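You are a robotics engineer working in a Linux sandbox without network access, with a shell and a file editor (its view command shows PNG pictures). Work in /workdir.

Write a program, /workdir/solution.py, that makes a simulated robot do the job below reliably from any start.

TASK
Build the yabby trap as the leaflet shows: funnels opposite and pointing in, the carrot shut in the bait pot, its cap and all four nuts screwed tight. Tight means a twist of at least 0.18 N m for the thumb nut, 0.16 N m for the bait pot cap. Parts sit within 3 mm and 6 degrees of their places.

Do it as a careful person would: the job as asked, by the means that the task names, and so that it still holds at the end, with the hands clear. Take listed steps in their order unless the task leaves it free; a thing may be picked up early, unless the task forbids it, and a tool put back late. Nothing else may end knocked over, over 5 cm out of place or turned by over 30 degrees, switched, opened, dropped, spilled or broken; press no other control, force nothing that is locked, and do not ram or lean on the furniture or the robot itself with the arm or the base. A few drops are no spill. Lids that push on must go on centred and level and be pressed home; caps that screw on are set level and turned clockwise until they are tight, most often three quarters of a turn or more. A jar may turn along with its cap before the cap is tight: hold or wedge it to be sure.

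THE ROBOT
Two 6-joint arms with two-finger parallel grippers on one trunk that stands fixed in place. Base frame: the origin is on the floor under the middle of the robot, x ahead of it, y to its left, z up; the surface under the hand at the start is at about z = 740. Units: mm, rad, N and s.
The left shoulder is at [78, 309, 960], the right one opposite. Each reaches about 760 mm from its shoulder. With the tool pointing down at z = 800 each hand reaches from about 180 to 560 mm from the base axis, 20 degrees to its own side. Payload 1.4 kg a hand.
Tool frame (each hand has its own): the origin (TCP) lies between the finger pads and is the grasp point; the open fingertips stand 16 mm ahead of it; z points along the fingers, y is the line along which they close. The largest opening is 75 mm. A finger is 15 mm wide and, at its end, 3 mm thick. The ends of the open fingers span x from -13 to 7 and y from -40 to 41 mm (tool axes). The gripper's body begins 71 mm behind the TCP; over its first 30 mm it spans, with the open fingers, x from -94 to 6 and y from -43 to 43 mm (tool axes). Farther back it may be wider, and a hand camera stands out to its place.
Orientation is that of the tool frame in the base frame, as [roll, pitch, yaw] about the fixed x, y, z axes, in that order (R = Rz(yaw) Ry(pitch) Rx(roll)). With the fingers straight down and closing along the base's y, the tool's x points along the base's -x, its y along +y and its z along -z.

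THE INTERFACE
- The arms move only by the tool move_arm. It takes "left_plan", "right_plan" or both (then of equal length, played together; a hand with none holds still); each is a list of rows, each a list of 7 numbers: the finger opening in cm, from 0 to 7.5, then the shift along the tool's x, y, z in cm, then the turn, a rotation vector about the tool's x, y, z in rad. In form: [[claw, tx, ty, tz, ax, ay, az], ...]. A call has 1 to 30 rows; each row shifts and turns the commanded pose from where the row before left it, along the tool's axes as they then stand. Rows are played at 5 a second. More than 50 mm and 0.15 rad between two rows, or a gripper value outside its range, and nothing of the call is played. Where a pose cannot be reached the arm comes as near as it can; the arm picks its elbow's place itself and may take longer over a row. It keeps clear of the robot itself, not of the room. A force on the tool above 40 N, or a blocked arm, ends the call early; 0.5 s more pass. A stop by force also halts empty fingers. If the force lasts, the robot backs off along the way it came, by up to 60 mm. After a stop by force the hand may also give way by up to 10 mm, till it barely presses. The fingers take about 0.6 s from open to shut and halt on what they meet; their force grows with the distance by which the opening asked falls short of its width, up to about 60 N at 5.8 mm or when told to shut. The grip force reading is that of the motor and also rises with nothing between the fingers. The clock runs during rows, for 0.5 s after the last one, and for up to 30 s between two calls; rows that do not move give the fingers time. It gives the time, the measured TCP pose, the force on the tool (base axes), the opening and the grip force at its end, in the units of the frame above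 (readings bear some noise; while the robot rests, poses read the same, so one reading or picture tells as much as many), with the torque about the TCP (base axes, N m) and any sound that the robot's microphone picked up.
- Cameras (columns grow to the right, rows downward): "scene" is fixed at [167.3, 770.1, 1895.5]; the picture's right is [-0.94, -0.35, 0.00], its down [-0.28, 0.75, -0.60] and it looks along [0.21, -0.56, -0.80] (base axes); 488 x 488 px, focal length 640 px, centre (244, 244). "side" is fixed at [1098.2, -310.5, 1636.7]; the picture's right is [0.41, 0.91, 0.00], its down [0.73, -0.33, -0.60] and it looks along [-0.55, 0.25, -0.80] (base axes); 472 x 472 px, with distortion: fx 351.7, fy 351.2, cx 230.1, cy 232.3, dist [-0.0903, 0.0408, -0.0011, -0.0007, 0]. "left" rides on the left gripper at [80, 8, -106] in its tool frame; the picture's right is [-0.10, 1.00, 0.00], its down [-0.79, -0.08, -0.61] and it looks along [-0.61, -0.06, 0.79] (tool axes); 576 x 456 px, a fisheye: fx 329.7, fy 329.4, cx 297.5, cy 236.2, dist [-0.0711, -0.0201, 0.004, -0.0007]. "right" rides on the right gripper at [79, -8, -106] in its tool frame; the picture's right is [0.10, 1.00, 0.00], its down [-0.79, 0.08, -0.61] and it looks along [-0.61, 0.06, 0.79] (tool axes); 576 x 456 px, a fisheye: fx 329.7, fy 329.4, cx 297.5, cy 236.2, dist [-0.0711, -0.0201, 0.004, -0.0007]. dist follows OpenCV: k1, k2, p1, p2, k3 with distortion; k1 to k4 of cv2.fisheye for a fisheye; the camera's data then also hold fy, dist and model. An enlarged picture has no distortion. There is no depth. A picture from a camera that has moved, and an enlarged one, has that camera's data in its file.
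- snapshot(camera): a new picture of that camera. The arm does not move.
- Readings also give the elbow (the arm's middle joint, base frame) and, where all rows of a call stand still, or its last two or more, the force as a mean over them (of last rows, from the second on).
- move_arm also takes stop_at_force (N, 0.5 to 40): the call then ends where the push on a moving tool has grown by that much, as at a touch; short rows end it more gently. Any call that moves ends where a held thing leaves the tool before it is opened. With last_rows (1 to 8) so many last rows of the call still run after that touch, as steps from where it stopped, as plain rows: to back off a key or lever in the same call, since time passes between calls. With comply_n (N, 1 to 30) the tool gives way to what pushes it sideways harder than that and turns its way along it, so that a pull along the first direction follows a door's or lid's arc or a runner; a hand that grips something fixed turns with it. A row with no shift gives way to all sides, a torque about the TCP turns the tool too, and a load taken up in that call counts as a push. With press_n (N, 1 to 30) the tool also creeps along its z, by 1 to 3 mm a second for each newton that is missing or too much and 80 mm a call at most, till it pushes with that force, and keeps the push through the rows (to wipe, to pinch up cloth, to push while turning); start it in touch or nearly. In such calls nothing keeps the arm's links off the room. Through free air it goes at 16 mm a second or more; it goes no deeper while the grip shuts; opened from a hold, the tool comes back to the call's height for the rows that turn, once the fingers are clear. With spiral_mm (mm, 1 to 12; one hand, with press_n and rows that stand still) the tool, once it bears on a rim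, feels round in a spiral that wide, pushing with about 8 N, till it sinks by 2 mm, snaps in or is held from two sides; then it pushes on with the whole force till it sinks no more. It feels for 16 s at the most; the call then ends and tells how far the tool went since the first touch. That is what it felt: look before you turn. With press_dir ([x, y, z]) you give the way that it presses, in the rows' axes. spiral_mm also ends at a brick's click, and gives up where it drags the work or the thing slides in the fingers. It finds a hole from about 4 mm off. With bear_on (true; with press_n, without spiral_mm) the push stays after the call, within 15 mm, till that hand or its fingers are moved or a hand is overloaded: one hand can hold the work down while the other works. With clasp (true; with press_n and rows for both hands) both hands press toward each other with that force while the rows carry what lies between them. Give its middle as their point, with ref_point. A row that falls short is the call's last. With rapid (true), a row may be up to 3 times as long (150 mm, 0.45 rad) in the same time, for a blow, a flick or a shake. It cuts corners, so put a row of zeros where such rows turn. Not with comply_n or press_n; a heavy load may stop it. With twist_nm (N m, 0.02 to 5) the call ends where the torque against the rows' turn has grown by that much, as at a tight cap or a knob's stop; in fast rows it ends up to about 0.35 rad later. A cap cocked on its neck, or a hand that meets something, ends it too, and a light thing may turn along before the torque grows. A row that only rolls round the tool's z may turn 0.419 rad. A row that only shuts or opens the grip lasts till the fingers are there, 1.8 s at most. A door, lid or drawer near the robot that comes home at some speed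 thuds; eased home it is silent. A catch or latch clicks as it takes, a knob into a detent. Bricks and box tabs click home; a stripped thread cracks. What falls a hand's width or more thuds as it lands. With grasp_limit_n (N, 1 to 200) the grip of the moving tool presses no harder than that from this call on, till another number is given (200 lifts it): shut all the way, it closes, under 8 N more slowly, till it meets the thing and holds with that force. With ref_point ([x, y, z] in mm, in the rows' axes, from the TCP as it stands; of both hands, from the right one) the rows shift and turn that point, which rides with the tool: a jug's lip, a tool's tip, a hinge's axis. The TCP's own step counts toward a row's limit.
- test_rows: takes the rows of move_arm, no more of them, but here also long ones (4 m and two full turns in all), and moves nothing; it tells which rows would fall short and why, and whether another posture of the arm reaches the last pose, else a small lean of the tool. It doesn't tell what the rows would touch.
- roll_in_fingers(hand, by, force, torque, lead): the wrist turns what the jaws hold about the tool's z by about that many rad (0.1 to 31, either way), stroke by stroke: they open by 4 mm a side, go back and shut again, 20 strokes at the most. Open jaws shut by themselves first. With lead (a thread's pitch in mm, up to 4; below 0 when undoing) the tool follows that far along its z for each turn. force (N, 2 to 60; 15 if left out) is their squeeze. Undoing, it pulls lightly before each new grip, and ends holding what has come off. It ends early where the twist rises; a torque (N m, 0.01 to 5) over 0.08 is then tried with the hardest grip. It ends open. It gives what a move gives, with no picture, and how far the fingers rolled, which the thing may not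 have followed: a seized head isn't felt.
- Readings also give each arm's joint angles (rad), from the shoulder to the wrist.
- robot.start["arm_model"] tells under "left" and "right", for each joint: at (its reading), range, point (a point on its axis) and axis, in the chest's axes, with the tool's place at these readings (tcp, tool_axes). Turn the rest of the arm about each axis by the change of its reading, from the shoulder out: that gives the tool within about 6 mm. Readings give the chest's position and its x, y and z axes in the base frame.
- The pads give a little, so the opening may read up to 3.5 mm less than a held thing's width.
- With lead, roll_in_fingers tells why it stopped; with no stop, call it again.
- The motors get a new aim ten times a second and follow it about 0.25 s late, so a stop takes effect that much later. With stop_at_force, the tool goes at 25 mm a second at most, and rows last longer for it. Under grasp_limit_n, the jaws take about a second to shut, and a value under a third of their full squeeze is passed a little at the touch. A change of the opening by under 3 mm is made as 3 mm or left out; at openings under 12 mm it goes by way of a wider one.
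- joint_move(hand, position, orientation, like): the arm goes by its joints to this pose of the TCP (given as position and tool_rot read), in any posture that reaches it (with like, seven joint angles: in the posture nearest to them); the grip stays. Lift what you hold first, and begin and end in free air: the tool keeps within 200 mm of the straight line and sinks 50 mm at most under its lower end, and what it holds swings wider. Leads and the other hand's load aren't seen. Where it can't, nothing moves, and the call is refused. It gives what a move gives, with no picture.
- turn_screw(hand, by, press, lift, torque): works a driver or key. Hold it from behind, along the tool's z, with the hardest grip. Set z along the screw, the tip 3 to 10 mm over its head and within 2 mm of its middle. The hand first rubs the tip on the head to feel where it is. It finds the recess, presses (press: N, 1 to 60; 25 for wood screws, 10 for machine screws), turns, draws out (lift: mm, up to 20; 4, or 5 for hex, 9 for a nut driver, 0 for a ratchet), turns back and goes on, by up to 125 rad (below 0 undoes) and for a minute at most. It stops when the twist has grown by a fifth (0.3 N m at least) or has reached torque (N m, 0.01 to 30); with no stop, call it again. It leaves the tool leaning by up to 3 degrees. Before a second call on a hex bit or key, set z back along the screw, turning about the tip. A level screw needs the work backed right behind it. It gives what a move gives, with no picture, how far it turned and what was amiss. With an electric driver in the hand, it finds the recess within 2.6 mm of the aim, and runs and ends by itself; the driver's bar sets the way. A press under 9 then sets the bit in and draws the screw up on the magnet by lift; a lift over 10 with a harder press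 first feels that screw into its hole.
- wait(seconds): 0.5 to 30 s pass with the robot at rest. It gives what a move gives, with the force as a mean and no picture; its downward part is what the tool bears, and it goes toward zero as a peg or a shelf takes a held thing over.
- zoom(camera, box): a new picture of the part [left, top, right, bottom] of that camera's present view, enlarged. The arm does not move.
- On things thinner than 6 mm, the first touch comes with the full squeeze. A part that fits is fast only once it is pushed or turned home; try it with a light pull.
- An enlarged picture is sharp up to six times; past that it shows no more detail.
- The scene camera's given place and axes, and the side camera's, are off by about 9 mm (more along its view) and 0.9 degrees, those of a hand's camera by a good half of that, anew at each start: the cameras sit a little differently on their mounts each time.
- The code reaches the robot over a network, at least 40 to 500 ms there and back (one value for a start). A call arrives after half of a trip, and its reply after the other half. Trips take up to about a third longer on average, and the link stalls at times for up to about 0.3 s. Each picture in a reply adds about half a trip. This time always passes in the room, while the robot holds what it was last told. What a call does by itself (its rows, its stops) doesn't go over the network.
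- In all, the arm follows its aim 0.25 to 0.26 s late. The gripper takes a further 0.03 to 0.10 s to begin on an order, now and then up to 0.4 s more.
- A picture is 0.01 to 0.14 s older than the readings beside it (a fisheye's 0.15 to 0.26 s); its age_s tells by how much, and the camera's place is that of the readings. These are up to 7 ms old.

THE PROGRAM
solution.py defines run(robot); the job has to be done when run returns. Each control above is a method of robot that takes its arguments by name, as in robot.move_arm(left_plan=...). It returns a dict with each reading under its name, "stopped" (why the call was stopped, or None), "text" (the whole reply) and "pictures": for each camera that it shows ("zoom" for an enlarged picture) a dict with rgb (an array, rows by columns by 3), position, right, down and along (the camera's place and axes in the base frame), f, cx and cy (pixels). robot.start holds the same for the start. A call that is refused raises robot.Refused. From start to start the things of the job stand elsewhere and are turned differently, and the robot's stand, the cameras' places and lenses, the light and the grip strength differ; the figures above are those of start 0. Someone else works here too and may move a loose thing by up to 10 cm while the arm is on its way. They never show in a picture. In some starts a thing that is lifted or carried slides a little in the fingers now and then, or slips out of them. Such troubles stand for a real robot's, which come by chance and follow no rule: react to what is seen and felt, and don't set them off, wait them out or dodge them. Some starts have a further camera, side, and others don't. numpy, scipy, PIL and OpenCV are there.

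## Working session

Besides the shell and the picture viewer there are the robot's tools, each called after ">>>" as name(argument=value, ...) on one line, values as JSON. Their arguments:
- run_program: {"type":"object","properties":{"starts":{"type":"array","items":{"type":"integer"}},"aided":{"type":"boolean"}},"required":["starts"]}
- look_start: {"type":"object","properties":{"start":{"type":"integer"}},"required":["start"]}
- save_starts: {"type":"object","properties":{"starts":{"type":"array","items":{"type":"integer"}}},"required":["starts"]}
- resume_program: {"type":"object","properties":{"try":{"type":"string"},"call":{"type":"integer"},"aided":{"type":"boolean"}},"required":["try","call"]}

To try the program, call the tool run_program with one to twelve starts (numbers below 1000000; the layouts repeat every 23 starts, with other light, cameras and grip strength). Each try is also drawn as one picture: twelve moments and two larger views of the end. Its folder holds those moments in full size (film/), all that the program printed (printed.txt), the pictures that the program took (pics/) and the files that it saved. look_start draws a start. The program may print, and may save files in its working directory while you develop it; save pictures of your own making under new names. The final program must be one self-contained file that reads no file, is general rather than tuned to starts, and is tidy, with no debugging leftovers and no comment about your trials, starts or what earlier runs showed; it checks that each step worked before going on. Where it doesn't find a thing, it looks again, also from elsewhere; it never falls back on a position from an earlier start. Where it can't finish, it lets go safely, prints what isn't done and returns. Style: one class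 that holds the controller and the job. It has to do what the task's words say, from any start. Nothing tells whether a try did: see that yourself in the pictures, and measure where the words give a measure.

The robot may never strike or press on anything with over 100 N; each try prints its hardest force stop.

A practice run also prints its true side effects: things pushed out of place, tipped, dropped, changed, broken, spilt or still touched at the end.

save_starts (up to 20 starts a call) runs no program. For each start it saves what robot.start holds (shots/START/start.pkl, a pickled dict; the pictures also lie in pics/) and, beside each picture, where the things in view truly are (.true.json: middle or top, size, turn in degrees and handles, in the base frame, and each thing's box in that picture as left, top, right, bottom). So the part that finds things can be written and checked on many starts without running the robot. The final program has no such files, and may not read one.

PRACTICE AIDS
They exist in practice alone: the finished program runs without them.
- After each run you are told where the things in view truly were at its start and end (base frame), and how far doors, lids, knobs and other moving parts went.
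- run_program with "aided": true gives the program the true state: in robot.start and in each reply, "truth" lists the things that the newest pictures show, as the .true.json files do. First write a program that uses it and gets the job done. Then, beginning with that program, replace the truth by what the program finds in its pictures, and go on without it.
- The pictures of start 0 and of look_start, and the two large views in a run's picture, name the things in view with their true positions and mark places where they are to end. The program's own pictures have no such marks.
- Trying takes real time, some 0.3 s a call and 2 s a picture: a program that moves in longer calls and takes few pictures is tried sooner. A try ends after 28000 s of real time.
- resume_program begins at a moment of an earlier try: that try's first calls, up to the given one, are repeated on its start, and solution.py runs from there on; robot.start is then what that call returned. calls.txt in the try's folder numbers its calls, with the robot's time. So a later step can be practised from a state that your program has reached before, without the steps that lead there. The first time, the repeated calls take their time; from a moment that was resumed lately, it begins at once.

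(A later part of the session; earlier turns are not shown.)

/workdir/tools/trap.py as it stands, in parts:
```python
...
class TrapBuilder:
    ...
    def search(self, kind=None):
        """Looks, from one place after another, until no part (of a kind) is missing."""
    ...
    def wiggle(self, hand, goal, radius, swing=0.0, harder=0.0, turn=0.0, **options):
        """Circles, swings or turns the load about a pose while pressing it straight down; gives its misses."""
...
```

View /workdir/v/z.png

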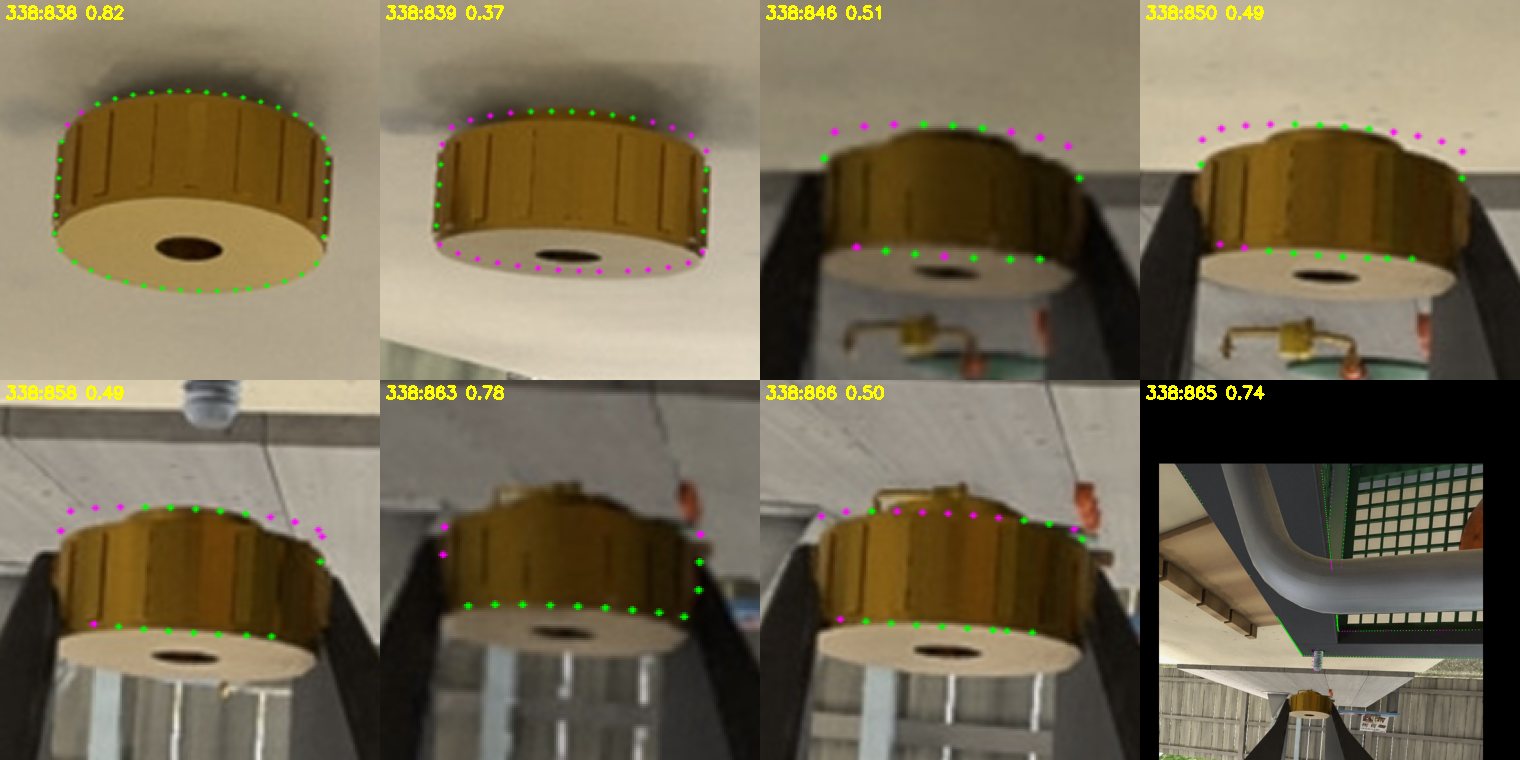

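```bash
cd /workdir; cat > /tmp/x5.py <<'E'
import re,glob,sys,collections
rows=[]
for f in sorted(glob.glob('/workdir/runs/04[13-9]*/log.txt'))if len(sys.argv)<2 else sorted(glob.glob('/workdir/runs/%s*/log.txt'%sys.argv[1])):
    cur=None; tilt=None
    for l in open(f):
        m=re.search(r'> take (\w+)[^@]*@.* choice\((\w+) tilt (\d+).*goal P\((-?\d+) (-?\d+)',l)
        if m: kind,hand,tilt,gx,gy=m.groups()
        if '> insert' in l: cur=dict(run=f.split('/')[3][:3]+'_'+f.split('/')[3][-3:],kind=kind,hand=hand[0],tilt=int(tilt),at=(int(gx),int(gy)),taps=0,tries=0,ms=[],bad=0,call=int(l.split()[0])); rows.append(cur)
        if cur is None: continue
        if re.search(r'> wiggle .*\) 0$',l.strip()): cur['taps']+=1
        if re.search('> (tap_in|rock_in|thread_on)',l): cur['tries']+=1
        m=re.search(r'fit \d+ (left|right) %s match ([\d.]+)'%cur['kind'],l)
        if m and not cur['tries']: cur['ms'].append(float(m[2]))
        if 'SETBACK' in l: cur['bad']=l.split('SETBACK')[1].strip(); cur=None
        elif '> mount' in l: cur=None
import numpy as np
for kind in ('nut','post','cap'):
    for t in sorted({r['tilt'] for r in rows if r['kind']==kind}):
        R=[r for r in rows if r['kind']==kind and r['tilt']==t]
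        print(kind,t,'n',len(R),'match %.2f'%np.mean([r['ms'][-1] for r in R if r['ms']]),'taps',[r['taps'] if kind!='cap' else r['tries'] for r in R],'bad',sum(bool(r['bad']) for r in R))
for r in rows:
    if r['bad'] or r['tries']>1: print({k:v for k,v in r.items() if k!='ms'},r['ms'][-1:])
E
python3 /tmp/x5.py
```

```text
nut 0 n 35 match 0.88 taps [1, 1, 1, 9, 2, 10, 1, 3, 1, 5, 1, 3, 2, 1, 1, 1, 1, 1, 2, 1, 1, 1, 1, 7, 10, 1, 1, 1, 1, 1, 1, 1, 1, 2, 1] bad 1
nut 10 n 22 match 0.97 taps [1, 1, 1, 1, 1, 3, 1, 1, 10, 1, 1, 1, 1, 1, 1, 1, 6, 1, 22, 6, 1, 1] bad 0
nut 20 n 6 match 0.98 taps [11, 48, 48, 1, 48, 1] bad 3
nut 30 n 11 match 0.93 taps [1, 1, 4, 2, 1, 5, 1, 48, 1, 4, 5] bad 2
nut 37 n 2 match 0.96 taps [11, 3] bad 0
nut 44 n 1 match 0.49 taps [7] bad 1
post 20 n 24 match 0.84 taps [1, 1, 1, 1, 1, 1, 1, 1, 5, 1, 1, 1, 1, 1, 1, 1, 1, 1, 1, 1, 1, 2, 1, 2] bad 0
post 30 n 35 match 0.81 taps [4, 1, 1, 1, 1, 1, 1, 2, 1, 1, 1, 1, 1, 1, 1, 1, 3, 1, 1, 3, 1, 1, 1, 1, 1, 1, 1, 2, 1, 2, 1, 1, 1, 1, 1] bad 0
post 37 n 3 match 0.87 taps [1, 1, 1] bad 0
post 44 n 4 match 0.87 taps [1, 1, 1, 1] bad 0
post 50 n 17 match 0.83 taps [1, 1, 1, 1, 1, 3, 1, 1, 1, 1, 1, 1, 1, 1, 1, 1, 1] bad 0
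post 56 n 4 match 0.84 taps [3, 1, 1, 1] bad 0
cap 0 n 28 match 0.67 taps [0, 0, 0, 0, 0, 0, 0, 0, 0, 0, 0, 0, 1, 2, 1, 1, 2, 2, 1, 1, 4, 4, 4, 4, 4, 2, 4, 1] bad 6
{'run': '041_327', 'kind': 'carrot', 'hand': 'r', 'tilt': 0, 'at': (324, -1), 'taps': 0, 'tries': 0, 'bad': 'the right arm was stopped on its way', 'call': 125} []
{'run': '041_327', 'kind': 'carrot', 'hand': 'r', 'tilt': 0, 'at': (324, -1), 'taps': 7, 'tries': 1, 'bad': 'the carrot is not seen in its seat', 'call': 128} [0.89]
{'run': '041_328', 'kind': 'mesh', 'hand': 'l', 'tilt': 37, 'at': (447, 4), 'taps': 0, 'tries': 2, 'bad': 0, 'call': 316} []
{'run': '041_330', 'kind': 'cap', 'hand': 'r', 'tilt': 0, 'at': (323, 4), 'taps': 0, 'tries': 0, 'bad': 'the fingers missed the cap', 'call': 297} [0.08]
{'run': '041_330', 'kind': 'cap', 'hand': 'r', 'tilt': 0, 'at': (323, 4), 'taps': 0, 'tries': 0, 'bad': 'the fingers missed the cap', 'call': 343} [0.11]
{'run': '041_345', 'kind': 'funnel', 'hand': 'l', 'tilt': 37, 'at': (331, 97), 'taps': 0, 'tries': 2, 'bad': 0, 'call': 454} []
{'run': '041_348', 'kind': 'mesh', 'hand': 'l', 'tilt': 20, 'at': (213, 3), 'taps': 0, 'tries': 3, 'bad': 0, 'call': 435} []
{'run': '041_348', 'kind': 'funnel', 'hand': 'l', 'tilt': 37, 'at': (325, 116), 'taps': 0, 'tries': 2, 'bad': 0, 'call': 553} []
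{'run': '041_362', 'kind': 'mesh', 'hand': 'l', 'tilt': 37, 'at': (441, 0), 'taps': 0, 'tries': 2, 'bad': 0, 'call': 339} []
{'run': '041_363', 'kind': 'mesh', 'hand': 'l', 'tilt': 20, 'at': (215, -2), 'taps': 0, 'tries': 2, 'bad': 0, 'call': 351} []
{'run': '041_363', 'kind': 'nut', 'hand': 'r', 'tilt': 20, 'at': (214, 109), 'taps': 48, 'tries': 4, 'bad': 'the nut did not go in', 'call': 755} [0.99]
{'run': '041_363', 'kind': 'nut', 'hand': 'r', 'tilt': 20, 'at': (214, 109), 'taps': 48, 'tries': 4, 'bad': 0, 'call': 881} [0.98]
{'run': '041_367', 'kind': 'funnel', 'hand': 'l', 'tilt': 30, 'at': (321, -95), 'taps': 0, 'tries': 2, 'bad': 0, 'call': 1600} []
{'run': '041_367', 'kind': 'nut', 'hand': 'r', 'tilt': 0, 'at': (210, -90), 'taps': 1, 'tries': 1, 'bad': 'the fingers missed the nut', 'call': 1758} [0.96]
{'run': '043_333', 'kind': 'cap', 'hand': 'r', 'tilt': 0, 'at': (325, 2), 'taps': 0, 'tries': 2, 'bad': 0, 'call': 177} [0.72]
{'run': '043_335', 'kind': 'mesh', 'hand': 'l', 'tilt': 20, 'at': (232, -10), 'taps': 0, 'tries': 4, 'bad': 0, 'call': 310} []
{'run': '043_335', 'kind': 'nut', 'hand': 'r', 'tilt': 30, 'at': (453, 96), 'taps': 1, 'tries': 1, 'bad': 'the nut does not get tight', 'call': 1002} [0.93]
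{'run': '043_336', 'kind': 'cap', 'hand': 'r', 'tilt': 0, 'at': (328, 2), 'taps': 0, 'tries': 2, 'bad': 0, 'call': 160} [0.69]
{'run': '043_337', 'kind': 'cap', 'hand': 'r', 'tilt': 0, 'at': (326, 0), 'taps': 0, 'tries': 2, 'bad': 0, 'call': 150} [0.72]
{'run': '043_338', 'kind': 'nut', 'hand': 'r', 'tilt': 44, 'at': (442, 115), 'taps': 7, 'tries': 2, 'bad': 'the fingers missed the nut', 'call': 859} [0.49]
{'run': '043_339', 'kind': 'nut', 'hand': 'r', 'tilt': 10, 'at': (437, -110), 'taps': 22, 'tries': 2, 'bad': 0, 'call': 768} [0.95]
{'run': '043_340', 'kind': 'cap', 'hand': 'r', 'tilt': 0, 'at': (328, -2), 'taps': 0, 'tries': 4, 'bad': 0, 'call': 133} [0.65]
{'run': '043_340', 'kind': 'nut', 'hand': 'r', 'tilt': 30, 'at': (446, 105), 'taps': 48, 'tries': 4, 'bad': 'the nut did not go in', 'call': 994} [0.99]
{'run': '043_341', 'kind': 'cap', 'hand': 'r', 'tilt': 0, 'at': (324, -6), 'taps': 0, 'tries': 4, 'bad': 'the cap did not go in', 'call': 129} [0.64]
{'run': '043_341', 'kind': 'cap', 'hand': 'r', 'tilt': 0, 'at': (324, -6), 'taps': 0, 'tries': 4, 'bad': 'the cap did not go in', 'call': 183} [0.67]
{'run': '043_341', 'kind': 'cap', 'hand': 'r', 'tilt': 0, 'at': (324, -6), 'taps': 0, 'tries': 4, 'bad': 'the cap did not go in', 'call': 237} [0.69]
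{'run': '043_341', 'kind': 'cap', 'hand': 'r', 'tilt': 0, 'at': (324, -6), 'taps': 0, 'tries': 4, 'bad': 'the cap did not go in', 'call': 292} [0.69]
{'run': '043_341', 'kind': 'cap', 'hand': 'r', 'tilt': 0, 'at': (324, -6), 'taps': 0, 'tries': 2, 'bad': 0, 'call': 346} [0.69]
{'run': '043_341', 'kind': 'nut', 'hand': 'r', 'tilt': 20, 'at': (207, 103), 'taps': 48, 'tries': 4, 'bad': 'the nut did not go in', 'call': 883} [0.98]
{'run': '043_341', 'kind': 'nut', 'hand': 'r', 'tilt': 20, 'at': (207, 103), 'taps': 1, 'tries': 1, 'bad': 'the fingers missed the nut', 'call': 1013} [0.96]
{'run': '043_342', 'kind': 'cap', 'hand': 'r', 'tilt': 0, 'at': (329, 1), 'taps': 0, 'tries': 4, 'bad': 0, 'call': 149} [0.74]
```

```bash
cd /workdir; cat > /tmp/seg.sh <<'E'
#!/bin/bash
# run from to
f=$(ls -d /workdir/runs/*start$1 | tail -1)/log.txt; awk -v a=$2 -v b=$3 '$1>=a && $1<=b' $f | grep -v "< wiggle\|> wiggle.*) 0$\| root \[" | sed 's/  */ /g; s/level [0-9.]* //; s/pushed miss/pm/; s/ T \[[^]]*\]//' | cut -c1-${4:-150}
E
chmod +x /tmp/seg.sh; /tmp/seg.sh 341 883 915; /tmp/seg.sh 341 1008 1045
```

```text
 883 1989 < fetch nut@518,-573 
 883 1989 > insert right
 883 1989 > go right P(206 100 929 y-104 t20) P(206 100 904 y-104 t20) P(206 100 897 y-104 t20)
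 883 1989 > rest left
 884 1994 < rest True 
 886 2004 > aim_at right P(207 103 894 y106 t0) [right]
 887 2004 fit 869 right base match 0.54 n 250 surprise 1.5 stout 0.4 move [ 0.1 -0.1 0.2 -0.2 0.7 0.4]
 887 2004 fit 870 right base match 0.52 n 245 surprise 1.2 stout 0.6 move [ 0. -0. 0.1 -1.2 0.9 -0. ]
 887 2004 fit 871 right base match 0.55 n 249 surprise 0.8 stout 0.4 move [ 0. -0.1 0.2 0. 0.7 0.3]
 887 2004 fit 872 right nut match 0.97 n 18 surprise 2.1 stout -1.7 move [ 0.4 0.4 0. 1.4 -0.9 -1.8]
 888 2004 fit 873 right base match 0.51 n 800 surprise 2.0 stout 1.1 move [-0. -0. 0. -0.3 0. 0. ]
 888 2004 fit 874 right nut match 0.95 n 22 surprise 1.5 stout -0.9 move [ 0.2 0. 0. 0.7 -0.3 -0.4]
 888 2004 < aim_at True 
 889 2006 > aim_at right P(207 103 882 y106 t0) [right]
 890 2006 fit 875 right base match 0.49 n 259 surprise 1.3 stout 1.0 move [ 0. -0. 0. 0.4 -0.2 -0. ]
 890 2006 fit 876 right base match 0.48 n 258 surprise 1.1 stout 0.8 move [ 0. -0. 0. -0.6 -0.3 0.1]
 890 2006 fit 877 right base match 0.48 n 261 surprise 0.8 stout 0.7 move [ 0. -0. 0.1 0.3 -0.1 -0. ]
 890 2006 fit 878 right nut match 0.98 n 18 surprise 1.3 stout -1.0 move [-0.1 -0.1 -0. 1.1 -0.7 -0.9]
 891 2006 fit 879 right base match 0.50 n 778 surprise 2.3 stout 2.1 move [-0. 0. -0.1 -0.1 -0.1 -0. ]
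 891 2006 fit 880 right nut match 0.98 n 23 surprise 1.0 stout -0.4 move [-0.1 -0.3 0.1 0.5 -0.2 -0.3]
 891 2006 < aim_at True 
 891 2006 > tap_in right P(207 103 882 y106 t0)
 892 2010 pm [ 0.9 -1.2 0. ] r tcp [206. 95. 904.4] lag [-4 11 -1 -4 1 -3] F [-0.6, 1.7, 1.5] gap 24.6 54.2
 893 2011 pm [-0.1 -1.1 -0.1] r tcp [205. 95.1 904.4] lag [ 0 25 2 16 -6 3] F [-0.8, -1.7, 1.7] gap 24.6 54.1
 893 2011 > wiggle right P(207 101 882 y106 t0) 2
 894 2018 pm [ 0.1 -0.3 0.2] r tcp [205.1 94.8 904.6] lag [ 3 6 -2 14 -8 4] F [0.9, 1.0, 1.1] gap 24.6 54.7
 895 2020 pm [-2.6 0.8 0.9] r tcp [202.6 98.6 904.9] lag [ 1 6 9 -12 -2 3] F [0.6, -0.4, 2.1] gap 24.6 54.2
 896 2021 pm [-2.4 0.2 -0.4] r tcp [202.8 98. 904.4] lag [-9 12 8 12 10 -6] F [-2.1, -3.6, 1.0] gap 24.6 53.9
 897 2023 pm [-1.1 0.5 1.2] r tcp [205.3 97.9 904.8] lag [ -7 8 7 -10 -6 -5] F [-0.5, 0.0, 2.9] gap 24.6 53.4
 898 2024 pm [-1.6 0.1 0.1] r tcp [204.8 97.5 904.8] lag [-3 11 6 15 2 1] F [0.3, -1.0, 1.8] gap 24.6 53.9
 899 2026 pm [0.6 0.4 1.1] r tcp [208.6 97.1 904.8] lag [-2 8 6 -7 -3 -6] F [0.2, 0.9, 1.8] gap 24.6 54.2
 900 2028 pm [ 0.2 0.1 -0. ] r tcp [208.3 96.9 904.8] lag [ 5 11 5 18 5 2] F [1.3, -0.2, 2.1] gap 24.6 53.9
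 901 2030 pm [-0.2 0.5 0.7] r tcp [206.5 96.7 904.4] lag [ 5 6 9 -10 1 5] F [-1.0, -5.2, 1.5] gap 24.6 54.3
 902 2031 pm [0. 0.2 0.2] r tcp [206.7 96.4 904.7] lag [ 2 9 15 7 2 1] F [1.0, 1.1, 3.8] gap 24.6 53.4
 903 2033 pm [-0.2 1.5 0.4] r tcp [203.3 97.1 904.1] lag [ 3 9 5 -1 3 4] F [0.7, -1.8, 1.8] gap 24.6 53.7
 904 2034 pm [-0.5 0.9 0. ] r tcp [202.9 96.5 904.2] lag [ 2 11 6 19 3 0] F [-1.0, -1.2, 1.7] gap 24.6 54.0
 905 2036 pm [ 0.6 -0.1 0.5] r tcp [204.6 94.1 904.2] lag [ -5 6 10 -13 2 -3] F [0.7, 1.2, 3.0] gap 24.6 54.6
 906 2038 pm [-0.2 -0.1 -0.2] r tcp [203.9 94. 904. ] lag [ 0 12 14 8 -5 2] F [-0.7, -0.1, 2.5] gap 24.6 54.4
 907 2040 pm [ 0.6 -1. 1.3] r tcp [207.5 93. 904.9] lag [ -3 7 9 -16 -2 -2] F [-0.4, 0.5, 2.6] gap 24.6 54.4
 908 2041 pm [ 0.3 -1.1 -0.4] r tcp [207.3 92.9 904.6] lag [ 2 12 9 4 2 3] F [-1.9, -3.2, 1.8] gap 24.6 54.1
 909 2043 pm [-1.3 0.8 1.4] r tcp [204.7 99.5 905. ] lag [ 0 12 1 -2 1 3] F [0.2, -0.3, 2.4] gap 24.6 54.3
 910 2044 pm [-1.1 0.5 -0.4] r tcp [205. 99.2 904.6] lag [-6 18 10 13 -2 -3] F [-2.2, -4.2, 0.4] gap 24.4 53.9
 911 2046 pm [-1.1 1.1 1.6] r tcp [206.1 99.3 905.2] lag [ -7 5 14 -15 -5 -4] F [0.6, 2.1, 2.9] gap 24.4 53.7
 912 2048 pm [-0.7 0.6 0.1] r tcp [206.5 98.8 905.2] lag [-6 -3 19 10 9 1] F [1.9, 5.0, 3.4] gap 24.4 54.0
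 913 2050 pm [0.8 1.3 0.7] r tcp [208.1 95.7 904.3] lag [ -6 2 17 -14 2 -3] F [0.2, 3.3, 4.0] gap 24.4 54.1
 914 2051 pm [-0.1 1.2 0.1] r tcp [207.2 95.6 904.4] lag [-2 0 16 11 -6 1] F [-0.7, -0.1, 0.7] gap 24.4 53.7
 915 2053 pm [-1.7 1. 0.8] r tcp [203.3 96.4 904.4] lag [ 1 7 9 -10 -1 2] F [-0.1, -1.2, 2.1] gap 24.4 53.4
1008 2244 pm [ 0.4 0.6 -1.2] r tcp [204.1 92. 902.1] lag [ 4 -1 15 -12 1 7] F [-1.8, -6.4, 0.2] gap 24.4 54.1
1009 2245 pm [ 0.2 0.4 -0.2] r tcp [203.9 91.8 901.9] lag [ 2 -5 26 1 -6 6] F [0.6, 4.3, 4.1] gap 24.4 54.1
1009 2245 > wiggle right P(206 99 882 y106 t0) 2
1010 2252 pm [ 0.2 0.2 -0. ] r tcp [204.1 92. 901.8] lag [ 4 -3 14 2 -4 5] F [-1.3, -7.7, -1.5] gap 24.4 53.7
1010 2252 < tap_in False 
1011 2253 pm [ 0.6 0.8 -4.5] r tcp [204.8 92.8 915.8] lag [ 0 -27 0 7 -3 3] F [-0.1, 0.0, -1.7] gap 24.4 53.9
1011 2253 < insert SETBACK the nut did not go in
1011 2253 < mount SETBACK the nut did not go in
1011 2253 > recover
1012 2254 grip 0 r tcp [204.8 92.9 915.9] lag [ 0 -28 1 6 -3 2] F [0.4, 0.4, -2.6] gap 24.4 53.8
1013 2256 > search
1013 2256 > mount nut
1013 2256 > insert right
1013 2256 > go right P(205 95 933 y-104 t20) P(205 95 908 y-104 t20) P(205 95 902 y-104 t20)
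1015 2259 > aim_at right P(207 103 894 y106 t0) [right]
1016 2259 fit 899 right base match 0.53 n 251 surprise 0.7 stout 0.3 move [-0. 0. -0. -0.2 -0. -0.3]
1016 2259 fit 900 right base match 0.54 n 252 surprise 0.8 stout 0.4 move [-0. 0. -0.1 -0.6 -0.1 -0.2]
1016 2259 fit 901 right base match 0.54 n 255 surprise 0.7 stout 0.3 move [-0. -0. -0.1 -0.9 -0.2 -0. ]
1016 2259 fit 902 right nut match 0.98 n 19 surprise 0.7 stout -0.4 move [-0.2 -0.3 -0.2 0.6 -0.4 -0.6]
1017 2259 fit 903 right base match 0.50 n 702 surprise 1.8 stout -0.1 move [ 0. -0. -0.1 -0.2 0. 0.1]
1017 2259 fit 904 right nut match 0.97 n 26 surprise 1.2 stout 0.4 move [ 0.2 0.1 0.1 -0.4 0.3 0.6]
1017 2259 < aim_at True 
1018 2262 > aim_at right P(206 103 882 y106 t0) [right]
1019 2262 fit 905 right base match 0.49 n 265 surprise 1.5 stout 1.0 move [ 0. -0. 0.1 0.5 0.1 0.1]
1019 2262 fit 906 right base match 0.48 n 263 surprise 1.2 stout 1.0 move [ 0. -0. 0.1 -0.4 0.1 0.1]
1019 2262 fit 907 right base match 0.49 n 265 surprise 1.2 stout 1.2 move [-0. 0. 0.2 0.7 0.2 -0. ]
1019 2262 fit 908 right nut match 0.98 n 18 surprise 0.6 stout -0.4 move [-0.2 -0.2 -0.1 0.4 -0.3 -0.5]
1020 2262 fit 909 right base match 0.53 n 733 surprise 2.5 stout 2.4 move [-0. 0. -0. 0. 0. -0.]
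1020 2262 fit 910 right nut match 0.96 n 26 surprise 1.4 stout 0.4 move [ 0.3 0.3 0. -0.6 0.4 0.7]
1020 2262 < aim_at True 
1020 2262 > tap_in right P(207 103 882 y106 t0)
1021 2265 pm [ 1.4 -0.7 1.3] r tcp [206.3 94.5 906.6] lag [ -1 7 9 -11 0 -4] F [-0.9, -0.9, 1.3] gap 24.4 54.1
1022 2266 pm [-1.9 -4.9 -4.2] r tcp [203. 90.4 902.4] lag [ 4 9 1 5 -1 -1] F [1.5, 1.5, 3.1] gap 24.4 54.5
1022 2266 < tap_in True 
1023 2268 grip 0 r tcp [202.8 90.1 902.4] lag [ 4 7 3 1 -1 1] F [-0.6, -4.0, -0.5] gap 24.8 18.1
1023 2268 > lower right P(207 103 876 y106 t0)
1024 2269 pm [-1.8 -5.3 -0.3] r tcp [203. 89.9 901.5] lag [ 0 11 3 -14 -1 0] F [1.1, 1.2, 3.4] gap 24.8 17.5
1024 2269 > wiggle right P(207 103 876 y106 t0) 0 0.00 2.00
1025 2270 pm [-2.3 -6.1 -3.5] r tcp [202.6 89.2 897.9] lag [ 1 30 7 1 5 0] F [-1.0, -4.2, 3.8] gap 23.6 11.1
1025 2270 > release right
1026 2272 pm [-0.4 0.1 0.7] r tcp [202.2 89.4 898.5] lag [-1 -3 1 -7 -7 0] F [2.1, 4.7, 1.8] gap 23.6 11.7
1027 2273 grip 48 r tcp [202.7 89.9 898.1] lag [ 0 -3 -1 -2 -5 3] F [0.6, 2.8, 0.8] gap 47.5 0.0
1028 2275 > screw nut@206,102
1028 2275 > go left P(207 103 918 y-115 t0) P(206 102 896 y7 t0)
1028 2275 > rest right
1029 2281 < rest True 
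1031 2286 fit 911 left base match 0.61 n 342 surprise 1.3 stout 0.5 move [ 0. -0. 0. -0. -0.9 -0.1]
1031 2286 fit 912 left base match 0.62 n 345 surprise 1.0 stout 0.6 move [ 0. -0. 0. -0. -0.9 -0.1]
1031 2286 fit 913 left base match 0.61 n 343 surprise 1.2 stout 0.8 move [ 0. -0.1 0.1 -0.1 -0.9 -0. ]
1031 2286 fit 914 left nut match 0.07 n 24 surprise 1.6 stout 1.1 move [-0. -0. 0. -0.3 0.2 -2.9] LOW
1033 2292 grip 0 l tcp [206.4 102.1 894. ] lag [ 5 2 6 -5 -3 2] F [2.4, -0.8, 1.9] gap 5.2 27.9
1033 2292 > release left
1034 2293 pm [0. 0.3 0.1] l tcp [206.5 102.3 894.1] lag [ 6 -3 6 -6 -2 5] F [-0.9, 0.9, -0.3] gap 5.2 27.5
1035 2295 grip 48 l tcp [206.2 102.3 894.4] lag [ 5 -2 6 -8 -2 4] F [0.6, -0.2, 0.1] gap 48.4 0.1
1036 2297 < screw SETBACK the fingers missed the nut
1036 2297 < mount SETBACK the fingers missed the nut
1036 2297 > recover
1036 2297 > search
1036 2297 > mount nut
1036 2297 > height_over_seat nut@206,101
1037 2297 fit 915 left base match 0.63 n 336 surprise 0.8 stout 0.4 move [ 0. 0. 0. -0.1 -0.3 -0.1]
1037 2297 fit 916 left base match 0.64 n 335 surprise 0.6 stout 0.4 move [ 0. 0. 0.1 -0.1 -0.3 -0.1]
1037 2297 fit 917 left base match 0.64 n 332 surprise 0.7 stout 0.4 move [ 0. 0. 0. -0.2 -0.4 -0.1]
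1037 2297 fit 918 left nut match 0.00 n 15 surprise 0.0 stout 0.0 move [-0. -0. -0. 0. -0. 0.] LOW
1037 2297 fit 919 left nut match 0.10 n 21 surprise 2.3 stout 0.4 move [-0. -0. 0. -1.4 3. -3.8] LOW
1037 2297 fit 920 left nut match 0.15 n 21 surprise 3.5 stout 0.5 move [ -0. -0. -0. -13.8 9.3 -1.9] LOW
1038 2297 fit 921 right base match 0.56 n 255 surprise 1.5 stout -0.5 move [ 0.1 0.1 0.1 -0.7 1.3 0.1]
1038 2297 fit 922 right base match 0.56 n 255 surprise 1.0 stout -0.5 move [-0. 0. -0. -0.5 1.6 -0.2]
1038 2297 fit 923 right base match 0.56 n 261 surprise 0.6 stout -0.4 move [-0. 0. -0. -0.4 1.5 -0.2]
1038 2297 fit 924 right nut none
1038 2297 fit 925 right nut none
1038 2297 fit 926 right nut none
1038 2297 > view left [nut@206,102 base@320,-8] [206.7 101.7 883. ] [170 350]
1041 2309 < view True 
1042 2309 fit 927 left base match 0.57 n 528 surprise 2.0 stout 1.3 move [ 0. -0.1 -0.1 1.2 0.2 0.2]
1042 2309 fit 928 left base match 0.55 n 530 surprise 1.6 stout 1.4 move [ 0. -0.1 -0.1 1.3 0.1 0.2]
1042 2309 fit 929 left base match 0.56 n 526 surprise 1.5 stout 1.5 move [ 0. -0. -0.1 1.3 0.1 0.1]
1042 2309 fit 930 left nut match 0.00 n 25 surprise 0.0 stout 0.0 move [ 0. -0. 0. 0. -0. 0.] LOW
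1042 2309 fit 931 left nut match 0.13 n 24 surprise 2.4 stout 0.3 move [-0. -0. 0. -1.8 3.4 2.4] LOW
1042 2309 fit 932 left nut match 0.83 n 22 surprise 4.5 stout -1.6 move [ -0. -0.1 -0.1 -14.1 14.7 -0.9]
1042 2309 < height_over_seat 4.62 
1042 2309 > screw nut@197,84
1042 2309 > go left P(198 86 917 y-118 t0) P(196 85 895 y4 t0)
1045 2319 fit 933 left base match 0.61 n 379 surprise 2.4 stout 0.2 move [-0. -0.1 -0.1 -1. -0.6 0.4]
1045 2319 fit 934 left base match 0.60 n 381 surprise 1.6 stout 0.2 move [-0. -0.1 -0.1 -1. -0.6 0.4]
1045 2319 fit 935 left base match 0.60 n 384 surprise 1.3 stout 0.2 move [-0.1 -0.1 -0.1 -1.1 -0.7 0.4]
1045 2319 fit 936 left nut match 0.85 n 25 surprise 2.3 stout -1.2 move [ 0. 0. 0.1 -2.6 -0.6 -4.2]
```

```bash
cd /workdir; cat /tmp/w2.py; python3 /tmp/w2.py 3 520 341:875 341:879 341:880 341:909 341:905 341:932; /tmp/seg.sh 341 870 883 | head -30
```

```text
import sys; sys.path.insert(0,'/workdir/tools')
from dev import *
ims=[]
for a in sys.argv[3:]:
    r,n=a.split(':'); import glob; run=sorted(glob.glob('/workdir/runs/*start'+r))[-1] if '_' not in r else '/workdir/runs/'+r
    d=load_fit(run,n); f=d['fit']; im=overlay(d['pic'],f,1)
    S=int(sys.argv[2]); im=cv2.resize(im,(S,int(S*.8)),interpolation=cv2.INTER_AREA); cv2.putText(im,a+(' %.2f'%f.match if f else ''),(5,18),0,.55,(255,255,0),2); ims.append(im)
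c=int(sys.argv[1])
while len(ims)%c: ims.append(ims[0]*0)
cv2.imwrite('/workdir/v/z.png',np.vstack([np.hstack(ims[i:i+c]) for i in range(0,len(ims),c)])[...,::-1])
 870 1958 fit 846 left base match 0.69 n 277 surprise 2.1 stout 0.1 move [-0.1 0.1 -0.1 -2.1 -1.2 0.3]
 870 1958 fit 847 left base match 0.70 n 277 surprise 1.2 stout 0.2 move [ 0. -0. -0. -1.9 -1.3 0.1]
 870 1958 fit 848 left base match 0.68 n 278 surprise 0.6 stout 0.1 move [ 0. -0. -0. -2. -1.3 0. ]
 870 1958 fit 849 left nut none
 870 1958 fit 850 left nut none
 870 1958 fit 851 left nut none
 870 1958 > view right [nut@209,-121 base@320,-7] [ 210. -121.1 877.9] [170 350]
 872 1968 < view True 
 873 1968 fit 852 right base match 0.44 n 546 surprise 2.5 stout -0.0 move [ 0.1 -0.1 0.2 -1.4 0.2 0.4] LOW
 873 1968 fit 853 right base match 0.44 n 544 surprise 1.5 stout -0.2 move [ 0.1 -0.1 0.1 -1.5 0.4 0.6] LOW
 873 1968 fit 854 right base match 0.44 n 538 surprise 1.2 stout -0.1 move [ 0.1 -0.1 0.3 -1.3 0.2 0.5] LOW
 873 1968 > view left [nut@209,-121 base@320,-7] [ 210. -121.1 877.9] [170 350]
 874 1974 < view True 
 875 1974 fit 855 left base match 0.58 n 445 surprise 1.7 stout 1.1 move [-0. -0. 0.1 -0.5 -0.2 0.2]
 875 1974 fit 856 left base match 0.62 n 427 surprise 2.1 stout 0.8 move [ 0. -0.1 0.4 -1. -0. 0.4]
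 875 1974 fit 857 left base match 0.62 n 441 surprise 1.6 stout 0.6 move [ 0. -0.1 0.4 -1.2 0. 0.5]
 875 1974 fit 858 left nut match 0.83 n 14 surprise 1.7 stout -1.1 move [ 0. 0. 0. 0.4 -0.1 -0.6]
 875 1974 < height_over_seat -0.22 
 875 1974 < mount None cpu 11
 875 1974 SAVED s875
 875 1974 > mount nut
 875 1974 > fetch nut
 875 1974 > recheck
 877 1974 fit 859 scene base match 0.68 n 249 surprise 1.7 stout -0.1 move [-0. -0. 0. -0.4 0.6 0.1]
 877 1974 fit 860 side base match 0.61 n 120 surprise 0.6 stout -0.3 move [ 0. -0. 0. 0.3 0.5 -0.9]
 877 1974 fit 861 scene nut match 0.95 n 14 surprise 0.5 stout -0.4 move [-0. 0. -0. -0. -0.1 0.2]
 877 1974 fit 862 side nut match 0.99 n 13 surprise 1.2 stout -1.1 move [-0. 0. 0. 0.4 0.2 -0.1]
 877 1974 fit 863 scene nut match 0.99 n 14 surprise 0.9 stout -0.4 move [-0. 0. 0. 0.8 -0.2 0.4]
 877 1974 fit 864 side nut match 0.99 n 13 surprise 1.2 stout -1.0 move [-0. -0. 0.1 0.7 0.1 0.5]
 877 1974 fit 865 scene nut match 0.98 n 14 surprise 0.4 stout -0.4 move [-0. 0. -0. -0.1 0.1 0. ]
```

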